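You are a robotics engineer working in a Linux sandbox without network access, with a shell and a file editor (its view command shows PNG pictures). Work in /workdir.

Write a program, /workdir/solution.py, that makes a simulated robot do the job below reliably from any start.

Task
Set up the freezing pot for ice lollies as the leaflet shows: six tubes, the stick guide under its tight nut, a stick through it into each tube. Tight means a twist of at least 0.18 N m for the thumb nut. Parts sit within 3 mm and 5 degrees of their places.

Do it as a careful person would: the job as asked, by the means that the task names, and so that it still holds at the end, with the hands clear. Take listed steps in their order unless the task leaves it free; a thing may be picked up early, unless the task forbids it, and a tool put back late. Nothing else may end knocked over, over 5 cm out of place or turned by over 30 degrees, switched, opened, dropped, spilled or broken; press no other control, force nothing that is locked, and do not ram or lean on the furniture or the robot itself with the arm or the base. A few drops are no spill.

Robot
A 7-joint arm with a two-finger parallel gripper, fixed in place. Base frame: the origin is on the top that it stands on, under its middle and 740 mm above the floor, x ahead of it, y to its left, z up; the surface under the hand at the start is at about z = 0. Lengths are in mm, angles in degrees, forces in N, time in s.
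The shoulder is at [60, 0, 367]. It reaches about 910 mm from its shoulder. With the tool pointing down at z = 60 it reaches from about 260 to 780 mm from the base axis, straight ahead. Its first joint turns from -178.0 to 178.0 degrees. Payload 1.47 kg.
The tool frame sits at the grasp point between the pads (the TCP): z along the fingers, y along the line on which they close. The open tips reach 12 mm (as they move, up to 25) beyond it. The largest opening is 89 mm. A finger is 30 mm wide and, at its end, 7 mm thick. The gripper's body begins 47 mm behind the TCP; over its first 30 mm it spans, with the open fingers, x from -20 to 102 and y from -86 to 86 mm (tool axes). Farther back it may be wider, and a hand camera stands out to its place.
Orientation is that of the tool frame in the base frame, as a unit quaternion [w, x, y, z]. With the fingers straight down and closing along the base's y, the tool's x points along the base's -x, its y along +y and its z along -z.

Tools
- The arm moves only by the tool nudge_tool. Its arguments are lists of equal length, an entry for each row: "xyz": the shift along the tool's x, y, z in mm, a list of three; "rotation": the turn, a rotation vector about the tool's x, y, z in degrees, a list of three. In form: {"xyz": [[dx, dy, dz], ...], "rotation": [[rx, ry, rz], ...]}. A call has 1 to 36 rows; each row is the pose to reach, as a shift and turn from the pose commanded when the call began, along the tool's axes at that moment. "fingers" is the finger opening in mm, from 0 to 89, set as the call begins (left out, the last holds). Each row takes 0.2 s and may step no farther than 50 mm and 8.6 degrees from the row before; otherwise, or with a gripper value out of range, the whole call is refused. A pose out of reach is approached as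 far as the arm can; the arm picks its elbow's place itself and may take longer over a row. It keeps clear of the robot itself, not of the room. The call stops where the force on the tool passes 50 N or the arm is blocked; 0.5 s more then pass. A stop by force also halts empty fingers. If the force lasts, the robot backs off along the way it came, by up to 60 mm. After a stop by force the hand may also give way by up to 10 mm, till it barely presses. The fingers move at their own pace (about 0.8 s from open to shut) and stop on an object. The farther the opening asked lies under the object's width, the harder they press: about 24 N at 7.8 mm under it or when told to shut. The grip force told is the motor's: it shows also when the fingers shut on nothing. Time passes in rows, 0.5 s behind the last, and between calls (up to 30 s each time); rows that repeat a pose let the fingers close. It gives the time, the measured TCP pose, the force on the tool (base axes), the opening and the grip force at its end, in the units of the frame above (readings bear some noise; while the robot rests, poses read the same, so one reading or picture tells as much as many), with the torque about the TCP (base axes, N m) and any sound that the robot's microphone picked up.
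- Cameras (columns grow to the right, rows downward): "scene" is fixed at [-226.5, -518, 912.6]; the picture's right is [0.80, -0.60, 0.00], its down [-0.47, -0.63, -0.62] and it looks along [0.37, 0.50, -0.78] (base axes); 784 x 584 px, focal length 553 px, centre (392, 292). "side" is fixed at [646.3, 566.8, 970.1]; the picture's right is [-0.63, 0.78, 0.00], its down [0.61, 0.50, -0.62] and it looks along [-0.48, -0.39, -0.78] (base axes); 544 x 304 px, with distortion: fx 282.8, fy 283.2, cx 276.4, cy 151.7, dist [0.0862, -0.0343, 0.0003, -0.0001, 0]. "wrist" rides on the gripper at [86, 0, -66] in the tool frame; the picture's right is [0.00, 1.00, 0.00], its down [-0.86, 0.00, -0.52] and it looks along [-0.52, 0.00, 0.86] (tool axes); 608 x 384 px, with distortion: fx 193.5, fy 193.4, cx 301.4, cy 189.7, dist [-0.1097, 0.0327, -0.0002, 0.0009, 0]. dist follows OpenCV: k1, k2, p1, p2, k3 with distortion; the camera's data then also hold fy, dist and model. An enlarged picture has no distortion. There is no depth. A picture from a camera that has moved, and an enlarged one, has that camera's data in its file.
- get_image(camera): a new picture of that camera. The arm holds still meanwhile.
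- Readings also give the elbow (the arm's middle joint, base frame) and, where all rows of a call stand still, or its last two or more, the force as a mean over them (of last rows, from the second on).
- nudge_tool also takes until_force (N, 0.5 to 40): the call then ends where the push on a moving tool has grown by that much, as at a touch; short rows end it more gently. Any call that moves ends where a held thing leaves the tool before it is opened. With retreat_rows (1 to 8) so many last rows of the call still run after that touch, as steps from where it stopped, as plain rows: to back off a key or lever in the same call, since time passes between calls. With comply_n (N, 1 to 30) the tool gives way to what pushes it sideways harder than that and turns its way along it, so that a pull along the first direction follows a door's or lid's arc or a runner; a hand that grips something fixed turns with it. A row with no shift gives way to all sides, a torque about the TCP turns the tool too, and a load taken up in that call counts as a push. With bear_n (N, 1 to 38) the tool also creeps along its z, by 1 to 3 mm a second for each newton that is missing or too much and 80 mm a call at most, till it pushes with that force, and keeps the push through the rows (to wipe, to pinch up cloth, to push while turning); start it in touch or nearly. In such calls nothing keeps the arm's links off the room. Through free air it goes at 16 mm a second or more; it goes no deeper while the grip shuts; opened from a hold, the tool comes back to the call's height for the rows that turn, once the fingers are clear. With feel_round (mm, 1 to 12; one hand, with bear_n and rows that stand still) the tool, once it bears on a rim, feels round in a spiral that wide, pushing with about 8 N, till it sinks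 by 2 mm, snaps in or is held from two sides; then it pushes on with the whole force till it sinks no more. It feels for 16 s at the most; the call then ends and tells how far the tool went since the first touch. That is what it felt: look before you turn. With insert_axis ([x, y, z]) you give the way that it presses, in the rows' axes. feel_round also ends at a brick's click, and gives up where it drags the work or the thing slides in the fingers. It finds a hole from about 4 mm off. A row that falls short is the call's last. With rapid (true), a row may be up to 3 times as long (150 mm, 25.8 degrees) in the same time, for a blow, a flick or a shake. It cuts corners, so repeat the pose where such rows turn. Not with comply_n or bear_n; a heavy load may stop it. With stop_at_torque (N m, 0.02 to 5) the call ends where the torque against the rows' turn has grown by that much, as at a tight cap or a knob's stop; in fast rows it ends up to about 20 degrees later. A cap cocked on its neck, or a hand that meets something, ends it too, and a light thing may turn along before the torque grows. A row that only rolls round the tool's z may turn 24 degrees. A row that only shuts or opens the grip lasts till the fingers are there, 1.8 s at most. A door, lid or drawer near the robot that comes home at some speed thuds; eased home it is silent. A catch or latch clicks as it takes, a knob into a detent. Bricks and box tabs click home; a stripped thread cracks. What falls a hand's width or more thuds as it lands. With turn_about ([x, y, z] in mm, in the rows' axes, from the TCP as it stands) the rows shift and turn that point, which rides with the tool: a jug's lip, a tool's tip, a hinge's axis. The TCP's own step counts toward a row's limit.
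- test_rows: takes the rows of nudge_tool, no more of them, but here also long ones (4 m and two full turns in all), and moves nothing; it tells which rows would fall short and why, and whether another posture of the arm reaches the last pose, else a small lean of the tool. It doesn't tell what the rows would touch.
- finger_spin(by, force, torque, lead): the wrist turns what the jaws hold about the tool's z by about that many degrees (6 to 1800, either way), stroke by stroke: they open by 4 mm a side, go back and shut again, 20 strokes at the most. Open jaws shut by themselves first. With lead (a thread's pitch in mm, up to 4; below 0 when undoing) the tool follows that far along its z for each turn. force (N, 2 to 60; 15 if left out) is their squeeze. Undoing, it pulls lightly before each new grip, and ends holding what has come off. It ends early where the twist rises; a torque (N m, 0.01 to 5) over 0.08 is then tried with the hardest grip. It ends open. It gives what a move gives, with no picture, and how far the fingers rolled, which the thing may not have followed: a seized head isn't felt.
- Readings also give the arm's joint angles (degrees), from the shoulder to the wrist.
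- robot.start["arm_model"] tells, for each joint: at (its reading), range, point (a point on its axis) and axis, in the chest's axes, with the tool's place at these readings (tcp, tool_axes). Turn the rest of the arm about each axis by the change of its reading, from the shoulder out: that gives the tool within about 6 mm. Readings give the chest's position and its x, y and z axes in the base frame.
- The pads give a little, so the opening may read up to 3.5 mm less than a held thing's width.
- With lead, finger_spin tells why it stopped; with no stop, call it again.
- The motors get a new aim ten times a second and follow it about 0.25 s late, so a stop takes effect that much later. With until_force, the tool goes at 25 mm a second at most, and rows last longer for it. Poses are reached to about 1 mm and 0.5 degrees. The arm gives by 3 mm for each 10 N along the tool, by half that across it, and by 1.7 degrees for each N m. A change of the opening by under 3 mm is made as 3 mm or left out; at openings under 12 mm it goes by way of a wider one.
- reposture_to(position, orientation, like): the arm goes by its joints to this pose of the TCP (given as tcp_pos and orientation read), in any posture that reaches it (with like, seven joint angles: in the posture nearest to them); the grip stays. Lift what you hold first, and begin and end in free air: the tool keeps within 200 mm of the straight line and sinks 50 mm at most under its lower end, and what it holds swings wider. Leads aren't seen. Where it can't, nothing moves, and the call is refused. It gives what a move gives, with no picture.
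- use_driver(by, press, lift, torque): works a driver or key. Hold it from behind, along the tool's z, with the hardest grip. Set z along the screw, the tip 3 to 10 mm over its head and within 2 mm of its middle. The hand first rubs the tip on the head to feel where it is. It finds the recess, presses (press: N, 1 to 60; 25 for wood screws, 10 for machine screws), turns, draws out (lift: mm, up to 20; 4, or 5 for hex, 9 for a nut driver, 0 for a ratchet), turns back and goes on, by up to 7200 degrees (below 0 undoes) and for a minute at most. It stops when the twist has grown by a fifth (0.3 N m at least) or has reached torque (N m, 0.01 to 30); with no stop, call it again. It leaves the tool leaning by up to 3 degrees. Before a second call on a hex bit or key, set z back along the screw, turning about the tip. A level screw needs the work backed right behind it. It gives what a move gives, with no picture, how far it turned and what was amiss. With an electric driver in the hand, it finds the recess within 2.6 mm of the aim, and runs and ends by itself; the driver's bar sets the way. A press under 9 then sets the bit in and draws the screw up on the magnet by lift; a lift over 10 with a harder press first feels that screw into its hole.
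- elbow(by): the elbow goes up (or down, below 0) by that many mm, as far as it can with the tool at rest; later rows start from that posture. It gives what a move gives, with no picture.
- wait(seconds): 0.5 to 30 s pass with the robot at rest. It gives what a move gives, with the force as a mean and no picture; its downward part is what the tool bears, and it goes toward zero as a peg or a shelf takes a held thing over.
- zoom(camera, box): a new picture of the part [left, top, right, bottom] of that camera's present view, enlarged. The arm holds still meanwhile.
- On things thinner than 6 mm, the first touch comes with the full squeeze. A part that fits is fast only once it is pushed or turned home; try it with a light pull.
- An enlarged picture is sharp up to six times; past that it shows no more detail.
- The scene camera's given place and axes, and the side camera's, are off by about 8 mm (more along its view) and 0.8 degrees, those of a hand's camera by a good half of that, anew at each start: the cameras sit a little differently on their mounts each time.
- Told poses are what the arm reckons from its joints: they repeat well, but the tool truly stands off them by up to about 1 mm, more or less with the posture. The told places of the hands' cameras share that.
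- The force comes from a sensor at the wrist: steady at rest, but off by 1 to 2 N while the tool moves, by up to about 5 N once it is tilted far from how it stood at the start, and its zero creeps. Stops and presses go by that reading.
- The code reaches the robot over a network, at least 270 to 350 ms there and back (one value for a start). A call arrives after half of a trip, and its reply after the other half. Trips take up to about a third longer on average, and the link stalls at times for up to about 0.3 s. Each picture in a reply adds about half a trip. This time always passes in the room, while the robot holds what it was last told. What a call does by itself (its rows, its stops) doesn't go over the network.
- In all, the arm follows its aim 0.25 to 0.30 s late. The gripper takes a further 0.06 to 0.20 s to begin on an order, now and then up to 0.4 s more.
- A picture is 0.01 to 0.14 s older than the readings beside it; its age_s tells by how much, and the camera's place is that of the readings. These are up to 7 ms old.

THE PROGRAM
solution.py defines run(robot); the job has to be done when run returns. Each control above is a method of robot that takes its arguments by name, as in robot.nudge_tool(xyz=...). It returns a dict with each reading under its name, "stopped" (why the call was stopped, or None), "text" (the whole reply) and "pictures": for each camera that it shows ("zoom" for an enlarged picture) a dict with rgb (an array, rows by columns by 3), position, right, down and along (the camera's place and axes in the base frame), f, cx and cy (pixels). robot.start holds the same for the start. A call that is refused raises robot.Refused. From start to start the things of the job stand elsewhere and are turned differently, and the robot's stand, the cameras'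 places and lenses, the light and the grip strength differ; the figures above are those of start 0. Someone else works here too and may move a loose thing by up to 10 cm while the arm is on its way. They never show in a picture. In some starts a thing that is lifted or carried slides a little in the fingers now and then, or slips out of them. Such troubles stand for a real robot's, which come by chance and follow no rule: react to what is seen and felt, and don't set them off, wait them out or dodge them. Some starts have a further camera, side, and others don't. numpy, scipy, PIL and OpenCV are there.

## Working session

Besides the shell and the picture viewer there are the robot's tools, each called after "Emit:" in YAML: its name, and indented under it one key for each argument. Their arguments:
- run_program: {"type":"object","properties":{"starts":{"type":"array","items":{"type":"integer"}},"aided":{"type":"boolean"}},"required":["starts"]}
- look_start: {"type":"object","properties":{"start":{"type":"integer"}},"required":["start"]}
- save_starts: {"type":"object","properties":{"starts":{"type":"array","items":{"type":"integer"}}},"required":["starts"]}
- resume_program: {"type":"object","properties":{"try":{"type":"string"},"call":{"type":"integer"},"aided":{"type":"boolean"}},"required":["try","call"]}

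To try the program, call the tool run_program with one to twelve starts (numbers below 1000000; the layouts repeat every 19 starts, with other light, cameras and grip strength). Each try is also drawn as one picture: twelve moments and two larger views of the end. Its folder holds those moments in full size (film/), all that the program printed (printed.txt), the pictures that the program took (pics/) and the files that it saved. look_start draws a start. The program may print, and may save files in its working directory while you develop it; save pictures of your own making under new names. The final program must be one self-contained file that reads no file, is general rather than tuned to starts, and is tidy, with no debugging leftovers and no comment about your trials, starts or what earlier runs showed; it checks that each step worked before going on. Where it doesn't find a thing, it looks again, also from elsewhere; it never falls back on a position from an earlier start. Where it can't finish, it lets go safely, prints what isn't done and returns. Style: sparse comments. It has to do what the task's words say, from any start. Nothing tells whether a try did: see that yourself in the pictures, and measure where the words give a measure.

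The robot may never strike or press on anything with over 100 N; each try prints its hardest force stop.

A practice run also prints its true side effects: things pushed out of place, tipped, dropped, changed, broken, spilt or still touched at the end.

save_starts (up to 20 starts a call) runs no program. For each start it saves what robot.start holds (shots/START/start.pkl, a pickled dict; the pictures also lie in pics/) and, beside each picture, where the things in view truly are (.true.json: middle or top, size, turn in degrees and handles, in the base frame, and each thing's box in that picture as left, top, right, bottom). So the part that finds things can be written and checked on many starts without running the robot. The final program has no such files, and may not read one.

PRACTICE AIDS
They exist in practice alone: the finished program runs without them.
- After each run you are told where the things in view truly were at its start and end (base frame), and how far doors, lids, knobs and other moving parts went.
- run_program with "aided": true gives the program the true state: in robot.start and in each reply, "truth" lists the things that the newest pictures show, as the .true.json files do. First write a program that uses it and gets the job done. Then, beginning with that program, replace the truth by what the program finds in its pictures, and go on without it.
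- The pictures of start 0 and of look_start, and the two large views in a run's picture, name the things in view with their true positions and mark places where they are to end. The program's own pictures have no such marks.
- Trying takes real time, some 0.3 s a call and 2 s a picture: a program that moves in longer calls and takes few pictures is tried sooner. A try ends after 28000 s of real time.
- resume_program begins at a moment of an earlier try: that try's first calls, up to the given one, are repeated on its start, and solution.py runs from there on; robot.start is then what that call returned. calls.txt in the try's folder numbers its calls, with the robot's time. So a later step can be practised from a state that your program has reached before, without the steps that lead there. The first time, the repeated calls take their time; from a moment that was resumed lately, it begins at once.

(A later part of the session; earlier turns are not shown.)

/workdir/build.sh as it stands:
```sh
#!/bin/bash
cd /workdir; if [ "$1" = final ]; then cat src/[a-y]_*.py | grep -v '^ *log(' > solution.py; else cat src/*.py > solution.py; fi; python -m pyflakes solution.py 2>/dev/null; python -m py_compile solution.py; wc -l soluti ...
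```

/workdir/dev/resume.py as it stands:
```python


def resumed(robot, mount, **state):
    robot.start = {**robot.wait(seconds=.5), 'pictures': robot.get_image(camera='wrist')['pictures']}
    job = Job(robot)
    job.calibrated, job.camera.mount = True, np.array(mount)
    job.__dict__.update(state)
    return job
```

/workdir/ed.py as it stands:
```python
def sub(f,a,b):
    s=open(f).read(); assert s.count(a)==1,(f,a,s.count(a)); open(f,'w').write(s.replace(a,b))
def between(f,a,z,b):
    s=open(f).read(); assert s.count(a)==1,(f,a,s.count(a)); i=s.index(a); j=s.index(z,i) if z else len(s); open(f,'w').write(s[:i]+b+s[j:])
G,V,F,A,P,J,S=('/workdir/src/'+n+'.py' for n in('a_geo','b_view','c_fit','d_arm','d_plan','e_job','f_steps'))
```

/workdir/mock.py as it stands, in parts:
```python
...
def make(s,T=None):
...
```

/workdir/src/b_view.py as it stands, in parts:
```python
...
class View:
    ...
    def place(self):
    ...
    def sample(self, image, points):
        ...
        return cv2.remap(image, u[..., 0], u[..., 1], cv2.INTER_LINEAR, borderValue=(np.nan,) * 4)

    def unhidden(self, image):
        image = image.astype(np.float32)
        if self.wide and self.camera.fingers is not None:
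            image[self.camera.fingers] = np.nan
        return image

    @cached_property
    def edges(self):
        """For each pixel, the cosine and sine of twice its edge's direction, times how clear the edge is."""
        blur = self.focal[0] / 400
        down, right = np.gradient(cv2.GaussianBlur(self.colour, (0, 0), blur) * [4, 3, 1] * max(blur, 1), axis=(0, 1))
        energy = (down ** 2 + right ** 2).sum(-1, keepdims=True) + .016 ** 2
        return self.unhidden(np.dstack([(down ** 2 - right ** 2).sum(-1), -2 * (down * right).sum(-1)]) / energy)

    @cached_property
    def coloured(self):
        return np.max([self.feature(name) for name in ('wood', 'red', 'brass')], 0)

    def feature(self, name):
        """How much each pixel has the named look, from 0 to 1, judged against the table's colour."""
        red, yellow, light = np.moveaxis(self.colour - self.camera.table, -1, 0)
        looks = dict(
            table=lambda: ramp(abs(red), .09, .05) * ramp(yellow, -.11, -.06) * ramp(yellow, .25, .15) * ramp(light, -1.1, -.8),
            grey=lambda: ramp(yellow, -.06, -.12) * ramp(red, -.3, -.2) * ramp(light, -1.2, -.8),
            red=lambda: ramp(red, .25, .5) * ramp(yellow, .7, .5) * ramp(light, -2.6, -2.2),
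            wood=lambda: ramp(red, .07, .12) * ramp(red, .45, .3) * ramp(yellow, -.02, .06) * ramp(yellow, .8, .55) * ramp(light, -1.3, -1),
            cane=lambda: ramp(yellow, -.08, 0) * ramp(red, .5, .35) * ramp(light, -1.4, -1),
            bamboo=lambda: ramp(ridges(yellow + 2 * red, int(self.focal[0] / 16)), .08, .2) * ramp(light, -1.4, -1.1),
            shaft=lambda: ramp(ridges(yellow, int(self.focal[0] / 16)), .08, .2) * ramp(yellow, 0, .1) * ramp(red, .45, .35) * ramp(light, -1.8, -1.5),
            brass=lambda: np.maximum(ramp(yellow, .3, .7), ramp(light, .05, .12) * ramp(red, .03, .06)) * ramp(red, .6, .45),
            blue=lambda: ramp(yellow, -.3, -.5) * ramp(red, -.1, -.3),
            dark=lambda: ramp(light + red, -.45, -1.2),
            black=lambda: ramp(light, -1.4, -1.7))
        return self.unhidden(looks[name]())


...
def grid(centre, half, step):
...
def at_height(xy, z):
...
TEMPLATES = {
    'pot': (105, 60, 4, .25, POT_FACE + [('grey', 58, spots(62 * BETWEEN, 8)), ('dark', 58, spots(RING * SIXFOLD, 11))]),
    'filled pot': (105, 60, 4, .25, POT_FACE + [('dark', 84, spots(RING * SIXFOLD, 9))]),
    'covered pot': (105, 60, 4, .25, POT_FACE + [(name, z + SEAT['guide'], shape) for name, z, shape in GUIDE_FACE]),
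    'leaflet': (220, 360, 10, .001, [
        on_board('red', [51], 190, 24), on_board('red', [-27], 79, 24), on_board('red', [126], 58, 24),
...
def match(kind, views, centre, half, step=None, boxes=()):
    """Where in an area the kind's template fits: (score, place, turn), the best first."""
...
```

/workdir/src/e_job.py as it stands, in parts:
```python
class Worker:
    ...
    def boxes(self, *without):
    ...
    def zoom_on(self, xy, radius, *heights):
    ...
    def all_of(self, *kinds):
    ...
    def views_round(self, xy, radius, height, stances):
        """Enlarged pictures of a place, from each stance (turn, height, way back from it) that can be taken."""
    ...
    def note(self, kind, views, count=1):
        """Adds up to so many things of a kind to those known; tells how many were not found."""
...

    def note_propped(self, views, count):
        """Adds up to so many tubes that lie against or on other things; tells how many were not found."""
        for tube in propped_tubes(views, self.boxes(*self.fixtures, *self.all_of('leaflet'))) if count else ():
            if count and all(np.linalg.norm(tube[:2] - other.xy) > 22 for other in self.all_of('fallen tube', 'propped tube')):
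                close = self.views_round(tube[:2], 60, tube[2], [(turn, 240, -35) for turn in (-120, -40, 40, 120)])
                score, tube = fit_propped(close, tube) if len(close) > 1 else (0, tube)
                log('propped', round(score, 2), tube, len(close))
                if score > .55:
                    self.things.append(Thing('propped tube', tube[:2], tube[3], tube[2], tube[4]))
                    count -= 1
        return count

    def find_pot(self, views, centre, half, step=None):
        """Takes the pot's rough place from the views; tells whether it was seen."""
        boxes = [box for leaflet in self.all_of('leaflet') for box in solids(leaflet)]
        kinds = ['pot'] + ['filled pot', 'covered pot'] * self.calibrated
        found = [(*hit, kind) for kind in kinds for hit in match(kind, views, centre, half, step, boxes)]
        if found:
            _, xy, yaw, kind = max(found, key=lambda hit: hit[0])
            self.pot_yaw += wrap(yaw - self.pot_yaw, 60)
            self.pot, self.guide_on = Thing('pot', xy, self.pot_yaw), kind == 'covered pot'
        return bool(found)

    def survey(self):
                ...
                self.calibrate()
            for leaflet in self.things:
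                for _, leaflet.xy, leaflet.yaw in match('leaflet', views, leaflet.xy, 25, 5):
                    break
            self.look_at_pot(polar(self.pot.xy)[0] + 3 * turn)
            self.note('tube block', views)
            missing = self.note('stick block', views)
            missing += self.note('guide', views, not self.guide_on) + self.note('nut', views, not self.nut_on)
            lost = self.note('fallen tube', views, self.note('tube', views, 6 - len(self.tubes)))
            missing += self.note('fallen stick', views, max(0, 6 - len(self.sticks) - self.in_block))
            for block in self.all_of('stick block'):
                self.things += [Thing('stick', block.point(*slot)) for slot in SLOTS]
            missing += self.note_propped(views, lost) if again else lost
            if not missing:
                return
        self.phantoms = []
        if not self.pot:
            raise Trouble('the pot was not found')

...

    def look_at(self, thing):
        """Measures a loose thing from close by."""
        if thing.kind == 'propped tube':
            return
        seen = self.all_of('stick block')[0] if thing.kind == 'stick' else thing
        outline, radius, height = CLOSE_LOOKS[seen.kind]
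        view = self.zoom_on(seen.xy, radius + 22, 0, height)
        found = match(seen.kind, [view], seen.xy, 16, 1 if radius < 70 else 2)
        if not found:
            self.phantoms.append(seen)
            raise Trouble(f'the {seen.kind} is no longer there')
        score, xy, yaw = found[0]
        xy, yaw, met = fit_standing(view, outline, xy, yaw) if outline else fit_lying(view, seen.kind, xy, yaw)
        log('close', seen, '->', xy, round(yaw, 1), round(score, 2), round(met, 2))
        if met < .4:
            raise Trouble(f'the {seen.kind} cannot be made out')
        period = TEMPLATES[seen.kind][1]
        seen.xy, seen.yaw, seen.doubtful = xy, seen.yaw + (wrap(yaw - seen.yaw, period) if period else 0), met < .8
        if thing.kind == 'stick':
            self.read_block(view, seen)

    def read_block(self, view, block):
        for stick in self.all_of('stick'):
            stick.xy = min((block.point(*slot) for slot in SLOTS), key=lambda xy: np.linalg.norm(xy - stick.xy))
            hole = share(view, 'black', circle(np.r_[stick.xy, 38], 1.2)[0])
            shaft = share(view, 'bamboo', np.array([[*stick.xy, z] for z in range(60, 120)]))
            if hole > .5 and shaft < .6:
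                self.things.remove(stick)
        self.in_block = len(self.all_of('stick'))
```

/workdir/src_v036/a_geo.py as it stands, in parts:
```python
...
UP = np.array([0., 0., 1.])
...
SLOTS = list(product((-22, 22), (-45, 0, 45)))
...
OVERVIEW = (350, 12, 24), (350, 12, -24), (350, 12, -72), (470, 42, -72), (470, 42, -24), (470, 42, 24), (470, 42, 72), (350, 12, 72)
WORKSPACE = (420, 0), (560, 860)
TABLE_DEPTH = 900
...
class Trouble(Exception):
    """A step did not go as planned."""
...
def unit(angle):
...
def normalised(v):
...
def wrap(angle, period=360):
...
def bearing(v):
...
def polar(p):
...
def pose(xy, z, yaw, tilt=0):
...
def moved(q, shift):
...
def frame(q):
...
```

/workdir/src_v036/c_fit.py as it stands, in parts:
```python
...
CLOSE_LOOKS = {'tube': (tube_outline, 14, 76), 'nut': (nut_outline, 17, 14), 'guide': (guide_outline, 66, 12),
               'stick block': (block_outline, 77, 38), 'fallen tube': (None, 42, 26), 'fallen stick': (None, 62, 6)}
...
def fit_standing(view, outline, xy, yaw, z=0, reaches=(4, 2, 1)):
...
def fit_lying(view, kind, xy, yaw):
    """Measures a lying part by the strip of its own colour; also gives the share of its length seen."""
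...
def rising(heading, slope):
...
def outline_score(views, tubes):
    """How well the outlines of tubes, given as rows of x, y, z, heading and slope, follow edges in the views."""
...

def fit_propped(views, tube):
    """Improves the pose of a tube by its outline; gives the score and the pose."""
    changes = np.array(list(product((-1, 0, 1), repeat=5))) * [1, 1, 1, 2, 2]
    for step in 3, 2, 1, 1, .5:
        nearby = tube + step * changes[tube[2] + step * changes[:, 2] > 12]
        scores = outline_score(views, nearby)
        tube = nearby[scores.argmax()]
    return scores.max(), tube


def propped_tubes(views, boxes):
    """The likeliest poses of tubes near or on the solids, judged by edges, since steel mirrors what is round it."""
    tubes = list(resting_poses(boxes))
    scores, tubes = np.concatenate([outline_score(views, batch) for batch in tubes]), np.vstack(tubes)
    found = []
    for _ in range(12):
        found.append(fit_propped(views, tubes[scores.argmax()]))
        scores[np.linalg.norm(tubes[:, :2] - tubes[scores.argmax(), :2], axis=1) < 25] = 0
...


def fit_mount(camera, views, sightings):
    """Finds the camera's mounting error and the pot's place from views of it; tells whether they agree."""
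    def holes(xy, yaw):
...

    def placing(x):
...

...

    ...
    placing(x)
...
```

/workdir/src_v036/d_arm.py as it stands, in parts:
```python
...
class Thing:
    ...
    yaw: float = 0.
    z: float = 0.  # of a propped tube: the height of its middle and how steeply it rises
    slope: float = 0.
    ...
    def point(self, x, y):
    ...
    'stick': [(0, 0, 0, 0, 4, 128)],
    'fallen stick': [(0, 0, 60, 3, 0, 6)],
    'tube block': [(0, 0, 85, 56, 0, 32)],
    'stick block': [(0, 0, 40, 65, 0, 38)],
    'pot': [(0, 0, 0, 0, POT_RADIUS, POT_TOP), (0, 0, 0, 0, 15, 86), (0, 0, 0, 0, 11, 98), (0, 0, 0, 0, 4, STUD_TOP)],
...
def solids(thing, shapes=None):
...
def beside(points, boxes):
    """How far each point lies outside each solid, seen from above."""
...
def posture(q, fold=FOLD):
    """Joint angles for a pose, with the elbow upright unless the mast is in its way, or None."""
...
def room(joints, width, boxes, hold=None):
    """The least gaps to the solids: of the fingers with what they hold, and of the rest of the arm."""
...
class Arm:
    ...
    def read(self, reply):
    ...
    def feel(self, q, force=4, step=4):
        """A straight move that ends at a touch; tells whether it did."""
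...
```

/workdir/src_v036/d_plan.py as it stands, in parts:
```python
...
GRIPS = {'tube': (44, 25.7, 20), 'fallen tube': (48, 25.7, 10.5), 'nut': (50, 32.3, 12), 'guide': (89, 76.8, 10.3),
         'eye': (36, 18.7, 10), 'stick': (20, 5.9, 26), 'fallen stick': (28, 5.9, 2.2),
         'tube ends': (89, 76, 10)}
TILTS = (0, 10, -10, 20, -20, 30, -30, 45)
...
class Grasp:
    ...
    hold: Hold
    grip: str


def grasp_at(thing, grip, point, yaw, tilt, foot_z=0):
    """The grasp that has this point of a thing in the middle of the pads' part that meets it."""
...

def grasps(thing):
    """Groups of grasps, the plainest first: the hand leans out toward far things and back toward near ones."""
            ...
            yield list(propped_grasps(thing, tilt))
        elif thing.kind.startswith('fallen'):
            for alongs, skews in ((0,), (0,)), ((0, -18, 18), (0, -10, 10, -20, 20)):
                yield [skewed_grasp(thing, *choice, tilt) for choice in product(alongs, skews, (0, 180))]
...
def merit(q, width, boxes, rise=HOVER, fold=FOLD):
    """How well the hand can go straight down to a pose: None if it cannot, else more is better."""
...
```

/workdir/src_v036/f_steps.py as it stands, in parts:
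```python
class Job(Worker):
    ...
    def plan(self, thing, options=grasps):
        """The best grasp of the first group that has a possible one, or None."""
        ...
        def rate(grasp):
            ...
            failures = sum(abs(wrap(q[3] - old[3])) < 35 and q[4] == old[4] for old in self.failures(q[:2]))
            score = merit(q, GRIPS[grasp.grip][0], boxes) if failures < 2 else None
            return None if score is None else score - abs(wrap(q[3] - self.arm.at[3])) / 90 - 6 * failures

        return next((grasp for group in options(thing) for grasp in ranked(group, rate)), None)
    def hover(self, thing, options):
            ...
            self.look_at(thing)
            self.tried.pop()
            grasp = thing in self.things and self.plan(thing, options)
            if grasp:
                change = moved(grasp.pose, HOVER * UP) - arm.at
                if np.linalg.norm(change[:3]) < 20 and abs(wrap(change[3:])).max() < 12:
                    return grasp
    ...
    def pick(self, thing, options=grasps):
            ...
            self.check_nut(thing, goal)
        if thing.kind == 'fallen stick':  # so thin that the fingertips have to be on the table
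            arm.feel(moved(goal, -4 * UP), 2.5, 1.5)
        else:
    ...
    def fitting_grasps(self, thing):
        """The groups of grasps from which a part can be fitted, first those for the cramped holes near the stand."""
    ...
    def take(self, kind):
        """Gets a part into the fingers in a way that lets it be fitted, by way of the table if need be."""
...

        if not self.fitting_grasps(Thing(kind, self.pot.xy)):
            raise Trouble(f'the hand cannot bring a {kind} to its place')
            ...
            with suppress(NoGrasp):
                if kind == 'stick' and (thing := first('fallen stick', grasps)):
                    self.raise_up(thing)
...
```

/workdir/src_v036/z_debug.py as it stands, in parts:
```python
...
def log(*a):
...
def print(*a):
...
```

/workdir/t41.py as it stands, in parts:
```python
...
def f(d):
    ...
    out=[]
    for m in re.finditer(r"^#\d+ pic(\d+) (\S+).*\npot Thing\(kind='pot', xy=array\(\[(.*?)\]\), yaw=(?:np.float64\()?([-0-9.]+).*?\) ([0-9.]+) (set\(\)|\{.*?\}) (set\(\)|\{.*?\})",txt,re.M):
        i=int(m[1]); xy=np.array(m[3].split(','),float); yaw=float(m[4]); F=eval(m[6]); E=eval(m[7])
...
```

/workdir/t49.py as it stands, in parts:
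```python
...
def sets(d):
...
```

```bash
cd /workdir && cat > /tmp/e.py <<'E'
from ed import *
sub(V,'''    def feature(self, name):''','''    @cached_property
    def shafts(self):
        return cv2.GaussianBlur(self.feature('shaft'), (0, 0), self.focal[0] / 250)

    def feature(self, name):''')
between(F,'def fit_propped(views, tube):','def propped_tubes','''def improve(rate, part):
    """Improves the pose of a tube or stick by the rating given; gives the score and the pose."""
    changes = np.array(list(product((-1, 0, 1), repeat=5))) * [1, 1, 1, 2, 2]
    for step in 3, 2, 1, 1, .5:
        nearby = part + step * changes
        scores = rate(nearby)
        part = nearby[scores.argmax()]
    return scores.max(), part


def fit_propped(views, tube):
    return improve(lambda tubes: outline_score(views, tubes) * (tubes[:, 2] > 12), tube)


''')
sub(F,'''def fit_mount(camera''','''def propped_stick(views, centre, boxes):
    """The straightest run of bamboo that the views agree on, apart from the slender solids known: score and pose."""
    def agreement(points):
        marks = np.array([view.sample(view.shafts, points) for view in views])
        return np.nansum(marks, 0) / (np.isfinite(marks).sum(0) + .3)

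    def unexplained(points):
        return ((beside(points, known) > 2) | (points[..., 2:] > known[:, 6] + 8)).all(-1)

    def rate(sticks):
        points = sticks[:, None, :3] + np.c_[-58:59:4] * rising(sticks[:, None, 3], sticks[:, None, 4])
        counted = unexplained(points)
        return (agreement(points) * counted * (points[..., 2] > 0)).sum(1) / counted.sum(1).clip(25)

    known = boxes[boxes[:, 4] + boxes[:, 5] < 20]
    layers = (at_height(grid(centre, 160, 3), z) for z in range(3, 180, 3))
    points = np.vstack([layer[agreement(layer) > .5] for layer in layers])
    points = points[unexplained(points)]
    if len(points) < 50:
        return 0, None
    first, second = np.random.default_rng(0).choice(points, (2, 8000))
    axes = normalised(second - first)
    sticks = np.c_[first + 55 * axes, bearing(axes.T), np.degrees(np.arcsin(axes[:, 2]))]
    return improve(rate, sticks[rate(sticks).argmax()])


def fit_mount(camera''')
sub(A,"""    'fallen stick': [(0, 0, 60, 3, 0, 6)],
""","""    'fallen stick': [(0, 0, 60, 3, 0, 6)],
    'propped stick': [(0, 0, 60, 5, 0, 165)],
""")
sub(A,"# of a propped tube: the","# of a propped part: the")
sub(P,'''    grip: str
''','''    grip: str
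    way_out: tuple = (0, 0, 0)
''')
sub(P,'''def grasps(thing):''','''def drawing_grasps(stick, inset, tilt):
    """Grasps this far in from a free end of a propped stick, which is then drawn out lengthwise."""
    for (heading, slope), turn in product(((stick.yaw, stick.slope), (stick.yaw + 180, -stick.slope)), (0, 180)):
        if slope > -8 and (inset > 5 or slope < 20):
            axis = rising(heading, slope)
            foot = np.r_[stick.xy, stick.z] - 60 * axis
            toppled = Thing('fallen stick', foot[:2] + 60 * unit(heading), heading)
            grasp = grasp_at(toppled, toppled.kind, foot + (120 - inset) * axis + 6 * UP, heading + turn, tilt, foot[2] - 3)
            grasp.way_out = tuple(110 * rising(heading, max(slope, 3)))
            yield grasp


def grasps(thing):''')
sub(P,'''        elif thing.kind.startswith('fallen'):
''','''        elif thing.kind == 'propped stick':
            for inset in 18, 8, 0:
                yield list(drawing_grasps(thing, inset, tilt))
        elif thing.kind.startswith('fallen'):
''')
sub(J,'''    def note_propped(self, views, count):''','''    def note_propped_tubes(self, views, count):''')
sub(J,"[(turn, 240, -35) for turn in (-120, -40, 40, 120)])","ALL_ROUND)")
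sub(G,"WORKSPACE =","ALL_ROUND = [(turn, 245, -35) for turn in (-120, -40, 40, 120)]\nWORKSPACE =")
sub(J,'''    def find_pot(self''','''    def note_propped_sticks(self, count):
        """Adds up to so many sticks that rest on or against the pot or a block; tells how many were not found."""
        for support in self.pot, *self.all_of('stick block', 'tube block'):
            views = self.views_round(support.xy, 150, 40, ALL_ROUND) if count else []
            while count and len(views) > 2:
                score, stick = propped_stick(views, support.xy, self.boxes())
                log('propped stick', round(score, 2), stick, len(views))
                if score < .52:
                    break
                self.things.append(Thing('propped stick', stick[:2], stick[3], stick[2], stick[4]))
                count -= 1
        return count

    def find_pot(self''')
between(J,"            lost = self.note('fallen tube'","            if not missing:","""            tubes = self.note('fallen tube', views, self.note('tube', views, 6 - len(self.tubes)))
            sticks = self.note('fallen stick', views, max(0, 6 - len(self.sticks) - self.in_block))
            for block in self.all_of('stick block'):
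                self.things += [Thing('stick', block.point(*slot)) for slot in SLOTS]
            missing += self.note_propped_tubes(views, tubes) + self.note_propped_sticks(sticks) if again else tubes + sticks
""")
sub(J,"if thing.kind == 'propped tube':\n            return","if thing.kind.startswith('propped'):\n            return")
sub(S,'''            score = merit(q, GRIPS[grasp.grip][0], boxes) if failures < 2 else None
            return None if score is None else score - abs(wrap(q[3] - self.arm.at[3])) / 90 - 6 * failures
''','''            scores = [merit(moved(q, shift), GRIPS[grasp.grip][0], boxes) for shift in {(0, 0, 0), grasp.way_out}]
            return None if None in scores or failures > 1 else min(scores) - abs(wrap(q[3] - self.arm.at[3])) / 90 - 6 * failures
''')
sub(S,'''        if thing.kind == 'fallen stick':  # so thin that the fingertips have to be on the table
            arm.feel(moved(goal, -4 * UP), 2.5, 1.5)''','''        if grasp.grip == 'fallen stick':  # so thin that the fingertips have to be on what it lies on
            arm.feel(moved(goal, -10 * UP), 2.5, 1.5)''')
sub(S,'''        self.tried.pop()
        self.things.remove(thing)
        self.hold = grasp.hold
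        self.hold.foot += (grasp.pose[2] - arm.at[2]) * UP @ frame(grasp.pose)
''','''        grasp.hold.foot += (grasp.pose[2] - arm.at[2]) * UP @ frame(grasp.pose)
        if any(grasp.way_out) and arm.feel(moved(arm.aim, grasp.way_out), 8, 5):
            raise Trouble(f'the {thing.kind} is caught')
        self.tried.pop()
        self.things.remove(thing)
        self.hold = grasp.hold
''')
sub(S,"(thing := first('fallen stick', grasps))","(thing := first('propped stick', grasps) or first('fallen stick', grasps))")
E
python /tmp/e.py && ./build.sh && cat > t52.py <<'E'
# propped sticks: detector on the staged views, then grasp feasibility in the mock
from t49 import *
for d in ['runs/038_start172','runs/039_start172','runs/040_start181']:
    cam,G=sets(d)
    for g in G:
        views=[View(l['pic'],cam) for l in g]; centre=np.mean([v.place()[0][:2] for v in views],0)
        T={tuple(t['centre']):t for l in g for t in l['truth']}.values()
        B=[(*t['centre'][:2],0,0,0,4,132) for t in T if t['name']=='bamboo stick' and t['tilt']<4]+[(*t['centre'][:2],0,0,0,17,112) for t in T if t['name']=='thumb nut']+[(*t['centre'][:2],0,0,0,14,84) for t in T if t['name']=='lolly tube']+[(0,0,0,0,0,1,0)]
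        print(d[5:],[(t['centre'],t['tilt']) for t in T if t['name']=='bamboo stick' and t['tilt']>3 and np.linalg.norm(t['centre'][:2]-centre)<200])
        for _ in range(3):
            t=time.time(); sc,s=propped_stick(views,centre,np.array(B,float)); print('   ',round(sc,2),s,round(time.time()-t,1))
            if sc<.52: break
            B+=solids(Thing('propped stick',s[:2],s[3]))
E
python t52.py | grep -v " 0 None"
```

```text
1686 solution.py
038_start172 []
038_start172 [([622.0, -203.0, 3.0], 90)]
    0.86 [ 671.67 -192.61  109.81  142.53   54.46] 0.4
    0.86 [ 685.01 -235.28   51.39  -37.69  -55.2 ] 0.3
    0.85 [ 680.56 -222.45   72.26  -37.01  -55.83] 0.3
038_start172 []
038_start172 [([520.0, -65.0, 59.0], 90), ([622.0, -203.0, 3.0], 90)]
    0.87 [ 680.58 -232.1    60.59  -38.    -55.74] 0.3
    0.86 [ 670.63 -190.86  112.61  142.78   54.97] 0.3
    0.79 [ 682.8  -218.99   64.03  -26.57  -55.76] 0.4
038_start172 []
038_start172 [([520.0, -65.0, 59.0], 90), ([622.0, -203.0, 3.0], 90)]
    0.86 [ 671.25 -193.83  107.29  139.13   55.53] 0.3
    0.86 [ 679.38 -224.73   67.89  -35.6   -55.47] 0.3
    0.85 [ 685.23 -218.63   70.98  -37.99  -51.86] 0.3
039_start172 [([611.0, -109.0, 59.0], 90)]
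    0.87 [ 690.82 -232.2    52.59  -56.    -55.74] 0.3
    0.87 [ 682.36 -233.07   58.86  -57.13  -55.99] 0.3
    0.87 [ 703.8  -236.39   37.65  -59.31  -53.97] 0.4
039_start172 [([532.0, -63.0, 90.0], 57), ([611.0, -109.0, 59.0], 90)]
    0.87 [ 689.81 -227.81   58.13  -48.19  -56.68] 0.3
    0.87 [ 694.08 -220.57   55.93  -46.    -59.85] 0.3
    0.87 [ 688.33 -237.33   50.09  -49.    -56.74] 0.3
039_start172 []
039_start172 []
    0.78 [ 129.85  253.95   65.2  -167.96  -46.13] 0.3
    0.61 [ 149.01  347.07   95.91 -159.2   -53.43] 0.3
    0.59 [ 144.51  336.57   91.91 -162.2   -53.43] 0.3
040_start181 [([585.0, 64.0, 59.0], 90)]
    0.77 [665.06 217.5   72.95  73.96 -47.5 ] 0.4
    0.77 [716.35  -7.97  97.2   12.04 -44.13] 0.3
    0.77 [636.1  221.37  92.53  85.87 -43.15] 0.3
040_start181 [([585.0, 64.0, 59.0], 90), ([537.0, 34.0, 108.0], 32)]
    0.77 [667.81 220.61  65.69  72.57 -47.9 ] 0.3
    0.76 [ 536.52   36.4   112.24 -119.62  -60.24] 0.3
    0.77 [707.91 -10.59  96.68  11.13 -51.12] 0.3
040_start181 [([385.0, -322.0, 3.0], 90)]
    0.9 [ 385.83 -323.39    3.15   98.62    1.72] 0.4
    0.68 [ 483.25 -242.8   129.32   34.69  -39.76] 0.3
    0.59 [ 143.17 -134.69  118.14  103.53  -54.66] 0.3
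```

```bash
cd /workdir && python - <<'E'
from ed import *
sub(F,"""        return np.nansum(marks, 0) / (np.isfinite(marks).sum(0) + .3)

    def unexpl""","""        return np.nansum(marks, 0) / np.isfinite(marks).sum(0).clip(3.5)

    def unexpl""")
E
python t52.py | grep -v " 0 None"; cat > t53.py <<'E'
# grasp feasibility of sticks resting on the pot, in the mock
from mock import *
from multiprocessing import Pool
def f(n):
    rng=np.random.default_rng(n); s=n%19; j=make(s)
    j.things=[t for t in j.things if t.kind in('leaflet','stick block','tube block')]
    j.tubes=set(range(6)); j.guide_on=j.nut_on=j.tight=True
    k=rng.integers(6); j.sticks=set(sorted(range(6),key=j.distance_of)[:k])
    known=j.boxes(); known=known[(known[:,5]<20)&(known[:,3]==0)]
    while True:
        h=rng.uniform(0,360); sl=rng.choice([0,0,35,58]); foot=j.pot.xy+rng.uniform(15,60)*unit(rng.uniform(0,360))
        P=np.r_[foot,59]+np.c_[0:121:4]*rising(h,sl)
        if not ((beside(P,known)>3)|(P[:,2:]>known[:,6]+3)).all(): continue
        if sl==0 and np.linalg.norm(P[15,:2]-j.pot.xy)>80: continue
        break
    th=Thing('propped stick',P[15,:2],h,P[15,2],sl); j.things.append(th)
    g=j.plan(th); r=np.linalg.norm(P[-1,:2]-j.pot.xy); out=''
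    if g:
        try: j.take('stick'); out=' '.join(j.out)
        except Trouble as e: out='!! '+str(e)
    return s,k,sl,round(r),None if not g else g.pose[4],out
if __name__=='__main__':
    R=Pool(2).map(f,range(152))
    print(Counter((r[2],r[4]) for r in R))
    for r in R:
        if r[4] is None or '!!' in r[5]: print(r)
E
OMP_NUM_THREADS=1 timeout 500 python t53.py | sed 's/np.int64//g; s/np.float64//g'
```

```text
038_start172 []
038_start172 [([622.0, -203.0, 3.0], 90)]
    0.8 [ 622.58 -211.79    6.    -74.96   -6.  ] 0.4
    0.57 [ 677.83 -228.66   65.5   -36.69  -55.75] 0.3
    0.56 [ 671.1  -191.73  111.3   141.91   55.38] 0.4
038_start172 []
038_start172 [([520.0, -65.0, 59.0], 90), ([622.0, -203.0, 3.0], 90)]
    0.75 [515.15 -69.11  58.    55.01   0.56] 0.3
    0.76 [ 624.27 -219.68    5.54  -75.07   -6.31] 0.3
    0.57 [ 672.65 -228.81   73.18  -46.34  -57.37] 0.4
038_start172 []
038_start172 [([520.0, -65.0, 59.0], 90), ([622.0, -203.0, 3.0], 90)]
    0.76 [515.91 -69.17  60.5   54.46   2.  ] 0.3
    0.81 [ 621.41 -208.28    8.04  -74.96   -7.63] 0.3
    0.57 [ 665.93 -221.24   87.86  -56.13  -56.99] 0.3
039_start172 [([611.0, -109.0, 59.0], 90)]
    0.67 [ 609.23 -109.83   61.35  168.13    0.45] 0.3
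    0.57 [ 690.53 -232.9    52.96  -55.    -55.78] 0.3
    0.57 [ 695.86 -226.07   56.86  -52.13  -53.99] 0.4
039_start172 [([532.0, -63.0, 90.0], 57), ([611.0, -109.0, 59.0], 90)]
    0.75 [530.74 -65.49  91.01 -97.01  33.23] 0.3
    0.67 [ 614.23 -110.38   60.83  167.91    1.  ] 0.3
    0.57 [ 687.91 -228.53   56.18  -52.34  -56.37] 0.3
039_start172 []
039_start172 []
040_start181 [([585.0, 64.0, 59.0], 90)]
    0.68 [ 584.72   64.2    60.5  -127.3     2.  ] 0.3
    0.43 [520.77  41.62 134.55 136.04 -53.91] 0.3
040_start181 [([585.0, 64.0, 59.0], 90), ([537.0, 34.0, 108.0], 32)]
    0.81 [ 536.06   35.91  111.07 -119.61  -60.58] 0.4
    0.69 [ 584.65   63.63   61.   -127.87    3.  ] 0.3
    0.52 [ 521.56   43.93  128.71 -126.87  -55.53] 0.3
040_start181 [([385.0, -322.0, 3.0], 90)]
    0.97 [ 386.   -323.27    2.5    97.91    1.  ] 0.3
    0.47 [ 306.58 -321.25  123.24    3.    -57.31] 0.3
Counter({((58), (0.0)): 79, ((35), (0.0)): 31, ((0), (0.0)): 19, ((0), None): 10, ((35), None): 3, ((35), (-10.0)): 2, ((35), (-20.0)): 2, ((35), (10.0)): 2, ((0), (10.0)): 1, ((0), (-30.0)): 1, ((58), (-20.0)): 1, ((35), (-30.0)): 1})
(5, (4), (0), 107, None, '')
(15, (5), (35), 85, (-10.0), '!! the hand cannot bring a stick to its place')
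(13, (5), (0), 136, None, '')
(14, (5), (0), 136, None, '')
(1, (5), (58), 47, (0.0), '!! the hand cannot bring a stick to its place')
(15, (4), (0), 80, None, '')
(17, (5), (58), 69, (0.0), '!! the hand cannot bring a stick to its place')
(7, (3), (0), 106, None, '')
(9, (5), (58), 108, (0.0), '!! the hand cannot bring a stick to its place')
(11, (2), (0), 85, None, '')
(15, (5), (58), 85, (0.0), '!! the hand cannot bring a stick to its place')
(2, (4), (58), 44, (0.0), '!! the hand cannot bring a stick to its place')
(10, (5), (58), 69, (0.0), '!! the hand cannot bring a stick to its place')
(14, (3), (35), 92, None, '')
(5, (4), (35), 157, None, '')
(8, (3), (0), 72, None, '')
(14, (4), (35), 81, None, '')
(15, (3), (0), 76, None, '')
(16, (4), (0), 129, None, '')
(16, (1), (0), 119, None, '')
(18, (4), (0), 127, (0.0), '!! the hand cannot bring a stick to its place')
```

```bash
cd /workdir && python - <<'E'
from ed import *
sub(F,"""        marks = np.array([view.sample(view.shafts, points) for view in views])
        return np.nansum(marks, 0) / np.isfinite(marks).sum(0).clip(3.5)
""","""        return np.nansum([view.sample(view.shafts, points) for view in views], 0) / len(views)
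""")
sub(F,"layer[agreement(layer) > .5]","layer[agreement(layer) > .55]")
sub(J,"if score < .52:","if score < .56:")
sub(S,"if not self.fitting_grasps(Thing(kind, self.pot.xy)):","if not (self.all_of('propped ' + kind) or self.fitting_grasps(Thing(kind, self.pot.xy))):")
s=open('t53.py').read()
s=s.replace("    return s,k,sl","""    if not g:
        B=j.boxes(th); why=[]
        for grp in grasps(th):
            for G in grp:
                J=posture(G.pose); J2=posture(moved(G.pose,G.way_out))
                why.append((J is not None and min(np.array(room(J,28,B))-[2,5]) or -99, merit(G.pose,28,B) is not None, merit(moved(G.pose,G.way_out),28,B) is not None))
        out=f'potr {polar(j.pot.xy)[1]:.0f} rel heading {wrap(h-polar(j.pot.xy)[0]):.0f} best room {max(w[0] for w in why):.1f} at {sum(w[1] for w in why)} out {sum(w[2] for w in why)}'
    return s,k,sl""")
open('t53.py','w').write(s)
E
sed -i 's/sc<.52/sc<.56/' t52.py; python t52.py | grep -v " 0 None" | grep "^  " | cut -c1-9 | tr '\n' ' '; OMP_NUM_THREADS=1 timeout 500 python t53.py | sed 's/np.int64//g; s/np.float64//g'
```

```text
    0.78      0.6 [     0.52      0.77      0.75      0.61      0.77      0.77      0.55      0.67      0.46      0.75      0.67      0.55      0.68      0.39      0.81      0.69      0.48      0.97  Counter({((58), (0.0)): 79, ((35), (0.0)): 31, ((0), (0.0)): 19, ((0), None): 10, ((35), None): 3, ((35), (-10.0)): 2, ((35), (-20.0)): 2, ((35), (10.0)): 2, ((0), (10.0)): 1, ((0), (-30.0)): 1, ((58), (-20.0)): 1, ((35), (-30.0)): 1})
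(5, (4), (0), 107, None, 'potr 260 rel heading -56 best room 8.3 at 10 out 39')
(13, (5), (0), 136, None, 'potr 321 rel heading -33 best room 12.9 at 3 out 10')
(14, (5), (0), 136, None, 'potr 215 rel heading 123 best room 8.6 at 11 out 4')
(15, (4), (0), 80, None, 'potr 279 rel heading -4 best room -3.8 at 0 out 17')
(7, (3), (0), 106, None, 'potr 334 rel heading -58 best room 14.4 at 16 out 39')
(11, (2), (0), 85, None, 'potr 314 rel heading 56 best room -1.7 at 0 out 64')
(14, (3), (35), 92, None, 'potr 215 rel heading 170 best room 16.0 at 4 out 0')
(5, (4), (35), 157, None, 'potr 260 rel heading -153 best room 24.6 at 2 out 0')
(8, (3), (0), 72, None, 'potr 342 rel heading -113 best room -7.2 at 0 out 68')
(14, (4), (35), 81, None, 'potr 215 rel heading 162 best room 8.9 at 4 out 0')
(15, (3), (0), 76, None, 'potr 279 rel heading -122 best room -6.0 at 0 out 50')
(16, (4), (0), 129, None, 'potr 428 rel heading -76 best room 21.9 at 28 out 23')
(16, (1), (0), 119, None, 'potr 428 rel heading -20 best room 14.2 at 1 out 12')
```

```bash
cd /workdir && cat > /tmp/e.py <<'E'
from ed import *
sub(P,"         'tube ends': (89, 76, 10)}","         'tube ends': (89, 76, 10), 'propped stick': (18, 5.9, 2.2)}")
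sub(P,"def drawing_grasps(stick, inset, tilt):","def drawing_grasps(stick, draw, inset, tilt):")
sub(P,"grasp_at(toppled, toppled.kind, foot","grasp_at(toppled, stick.kind, foot")
sub(P,"tuple(110 * rising","tuple(draw * rising")
sub(P,"""            for inset in 18, 8, 0:
                yield list(drawing_grasps(thing, inset, tilt))""","""            for draw, inset in product((110, 60, 25), (18, 8, 0)):
                yield list(drawing_grasps(thing, draw, inset, tilt))""")
sub(S,"if grasp.grip == 'fallen stick':","if grasp.grip in ('fallen stick', 'propped stick'):")
sub(S,"if any(grasp.way_out) and arm.feel(moved(arm.aim, grasp.way_out), 8, 5):","if any(grasp.way_out) and any(arm.feel(moved(arm.aim, shift), 8, 5) for shift in (grasp.way_out, 45 * UP)):")
sub(F,"    points = points[unexplained(points)]","    points = points[unexplained(points) & (np.linalg.norm(points[:, :2] - centre, axis=1) < 150)]")
sub(F,"grid(centre, 160, 3)","grid(centre, 150, 3)")
between(J,"    def note_propped_sticks(self, count):","            views = self.views_round(support.xy",'''    def sticks_astray(self):
        return max(0, 6 - len(self.sticks) - self.in_block - len(self.all_of('fallen stick', 'propped stick')))

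    def note_sticks(self, views):
        """Adds the sticks in the block and on the table; one that has slipped may also be back in its hole."""
        self.note('fallen stick', views, self.sticks_astray())
        for block in self.all_of('stick block'):
            self.things += [Thing('stick', block.point(*slot)) for slot in SLOTS]
            for view in self.views_round(block.xy, 100, 38, ALL_ROUND[::2]) if self.sticks_astray() else ():
                self.measure(block, view)

    def note_propped_sticks(self):
        """Adds the sticks astray that rest on or against the pot or a block."""
        for support in self.pot, *self.all_of('stick block', 'tube block'):
''')
sub(J,"ALL_ROUND) if count else []\n            while count and len(views) > 2:","ALL_ROUND) if self.sticks_astray() else []\n            while self.sticks_astray() and len(views) > 2:")
sub(J,"""stick[3], stick[2], stick[4]))
                count -= 1
        return count
""","""stick[3], stick[2], stick[4]))
""")
between(J,"            sticks = self.note('fallen stick'","            if not missing:","""            self.note_sticks(views)
            if again:
                tubes = self.note_propped_tubes(views, tubes)
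                self.note_propped_sticks()
            missing += tubes + self.sticks_astray()
""")
between(J,"    def look_at(self, thing):","    def read_block",'''    def look_at(self, thing):
        """Measures a loose thing from close by, a standing stick by its block."""
        seen = self.all_of('stick block')[0] if thing.kind == 'stick' else thing
        if seen.kind in CLOSE_LOOKS:
            _, radius, height = CLOSE_LOOKS[seen.kind]
            self.measure(seen, self.zoom_on(seen.xy, radius + 22, 0, height))

    def measure(self, thing, view):
        outline, radius, _ = CLOSE_LOOKS[thing.kind]
        found = match(thing.kind, [view], thing.xy, 16, 1 if radius < 70 else 2)
        if not found:
            self.phantoms.append(thing)
            raise Trouble(f'the {thing.kind} is no longer there')
        _, xy, yaw = found[0]
        xy, yaw, met = fit_standing(view, outline, xy, yaw) if outline else fit_lying(view, thing.kind, xy, yaw)
        log('close', thing, '->', xy, round(yaw, 1), round(found[0][0], 2), round(met, 2))
        if met < .4:
            raise Trouble(f'the {thing.kind} cannot be made out')
        period = TEMPLATES[thing.kind][1]
        thing.xy, thing.yaw, thing.doubtful = xy, thing.yaw + (wrap(yaw - thing.yaw, period) if period else 0), met < .8
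        if thing.kind == 'stick block':
            self.read_block(view, thing)

''')
E
python /tmp/e.py && ./build.sh; python t52.py | grep -v " 0 None" | grep "^  " | cut -c1-9 | tr '\n' ' '; sed -i 's/room(J,28,B)/room(J,18,B)/; s/,28,B)/,18,B)/g' t53.py; OMP_NUM_THREADS=1 timeout 500 python t53.py | sed 's/np.int64//g; s/np.float64//g'; sed -n '/def survey/,/def calibrate/p' src/e_job.py
```

```text
1697 solution.py
    0.77      0.6 [     0.51      0.77      0.75      0.59      0.77      0.75      0.61      0.67      0.47      0.75      0.67      0.49      0.67      0.39      0.8 [     0.69      0.51      0.97  Counter({((58), (0.0)): 79, ((35), (0.0)): 33, ((0), (0.0)): 22, ((0), None): 7, ((35), (-10.0)): 4, ((35), (-20.0)): 3, ((0), (10.0)): 1, ((0), (20.0)): 1, ((35), (-30.0)): 1, ((58), (-20.0)): 1})
(13, (5), (0), 136, None, 'potr 321 rel heading -33 best room 12.9 at 9 out 11')
(14, (5), (0), 136, None, 'potr 215 rel heading 123 best room 9.0 at 39 out 9')
(15, (4), (0), 80, None, 'potr 279 rel heading -4 best room -3.2 at 0 out 49')
(11, (2), (0), 85, None, 'potr 314 rel heading 56 best room -1.1 at 0 out 125')
(8, (3), (0), 72, None, 'potr 342 rel heading -113 best room -7.3 at 0 out 140')
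(15, (3), (0), 76, None, 'potr 279 rel heading -122 best room -6.0 at 0 out 111')
(16, (1), (0), 119, None, 'potr 428 rel heading -20 best room 14.7 at 3 out 14')
    def survey(self):
        """Finds everything on the table, looking again from elsewhere while something is missing."""
        views = []
        for again in False, True:
            turn = next(self.turns)
            views += self.overview(turn)
            learn_colours(self.camera, views)
            self.table, self.things, self.pot = table_outline(views, .7), [], None
            if not self.note('leaflet', views):
                self.fixtures = [STAND, wall_behind(self.things[0], self.table)]
                log('wall', self.fixtures[1])
            if not (self.things or again) or not self.find_pot(views, *WORKSPACE):
                continue
            if not self.calibrated:
                self.calibrate()
            for leaflet in self.things:
                for _, leaflet.xy, leaflet.yaw in match('leaflet', views, leaflet.xy, 25, 5):
                    break
            self.look_at_pot(polar(self.pot.xy)[0] + 3 * turn)
            self.note('tube block', views)
            missing = self.note('stick block', views)
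            missing += self.note('guide', views, not self.guide_on) + self.note('nut', views, not self.nut_on)
            tubes = self.note('fallen tube', views, self.note('tube', views, 6 - len(self.tubes)))
            self.note_sticks(views)
            if again:
                tubes = self.note_propped_tubes(views, tubes)
                self.note_propped_sticks()
            missing += tubes + self.sticks_astray()
            if not missing:
                return
        self.phantoms = []
        if not self.pot:
            raise Trouble('the pot was not found')

    def calibrate(self):
```

```bash
cd /workdir && ls && wc -l src/*.py && cat build.sh && cat stage.sh && ls dev
```

```text
__pycache__
base.py
build.sh
cal.pkl
cal.py
cal2.pkl
chk.py
col.py
collect1.py
dev
ed.py
exp1.py
geo.py
geo2.py
kin.py
lg.sh
lib.py
mock.py
mont.py
pics
runs
shots
show.py
sil.py
sm.sh
solution.py
src
src_v036
stage.sh
start0
summ.py
t1.py
t10.py
t11.py
t12.py
t13.py
t14.py
t15.py
t16.py
t17.py
t18.py
t19.py
t2.py
t20.py
t21.py
t22.py
t23.py
t24.py
t25.py
t26.py
t27.py
t28.py
t29.py
t3.py
t30.py
t31.py
t32.py
t33.py
t34.py
t35.py
t36.py
t37.py
t38.py
t39.py
t4.py
t40.py
t41.py
t42.py
t43.py
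t44.py
t45.py
t46.py
t47.py
t48.py
t49.py
t5.py
t50.py
t51.py
t52.py
t53.py
t6.py
t7.py
t8.py
t9.py
vis.py
   89 src/a_geo.py
  216 src/b_view.py
  263 src/c_fit.py
  259 src/d_arm.py
  109 src/d_plan.py
  302 src/e_job.py
  418 src/f_steps.py
   41 src/z_debug.py
 1697 total
#!/bin/bash
cd /workdir; if [ "$1" = final ]; then cat src/[a-y]_*.py | grep -v '^ *log(' > solution.py; else cat src/*.py > solution.py; fi; python -m pyflakes solution.py 2>/dev/null; python -m py_compile solution.py; wc -l solution.py
#!/bin/bash
# stage.sh START SEED addon
cd /workdir; ./build.sh >/dev/null
m=$(grep -m1 "^mount" runs/036_start$1/log.txt | sed -E 's/^mount \[ *([^]]*)\].*/\1/; s/ +$//; s/ +/, /g')
{ echo "MOUNT, SEED = [$m], $2"; cat dev/resume.py dev/$3.py; } >> solution.py; python -m py_compile solution.py; grep "^MOUNT" solution.py
drops.py
edge.py
probe.py
reach.py
resume.py
scenario.py
stickdrops.py
```

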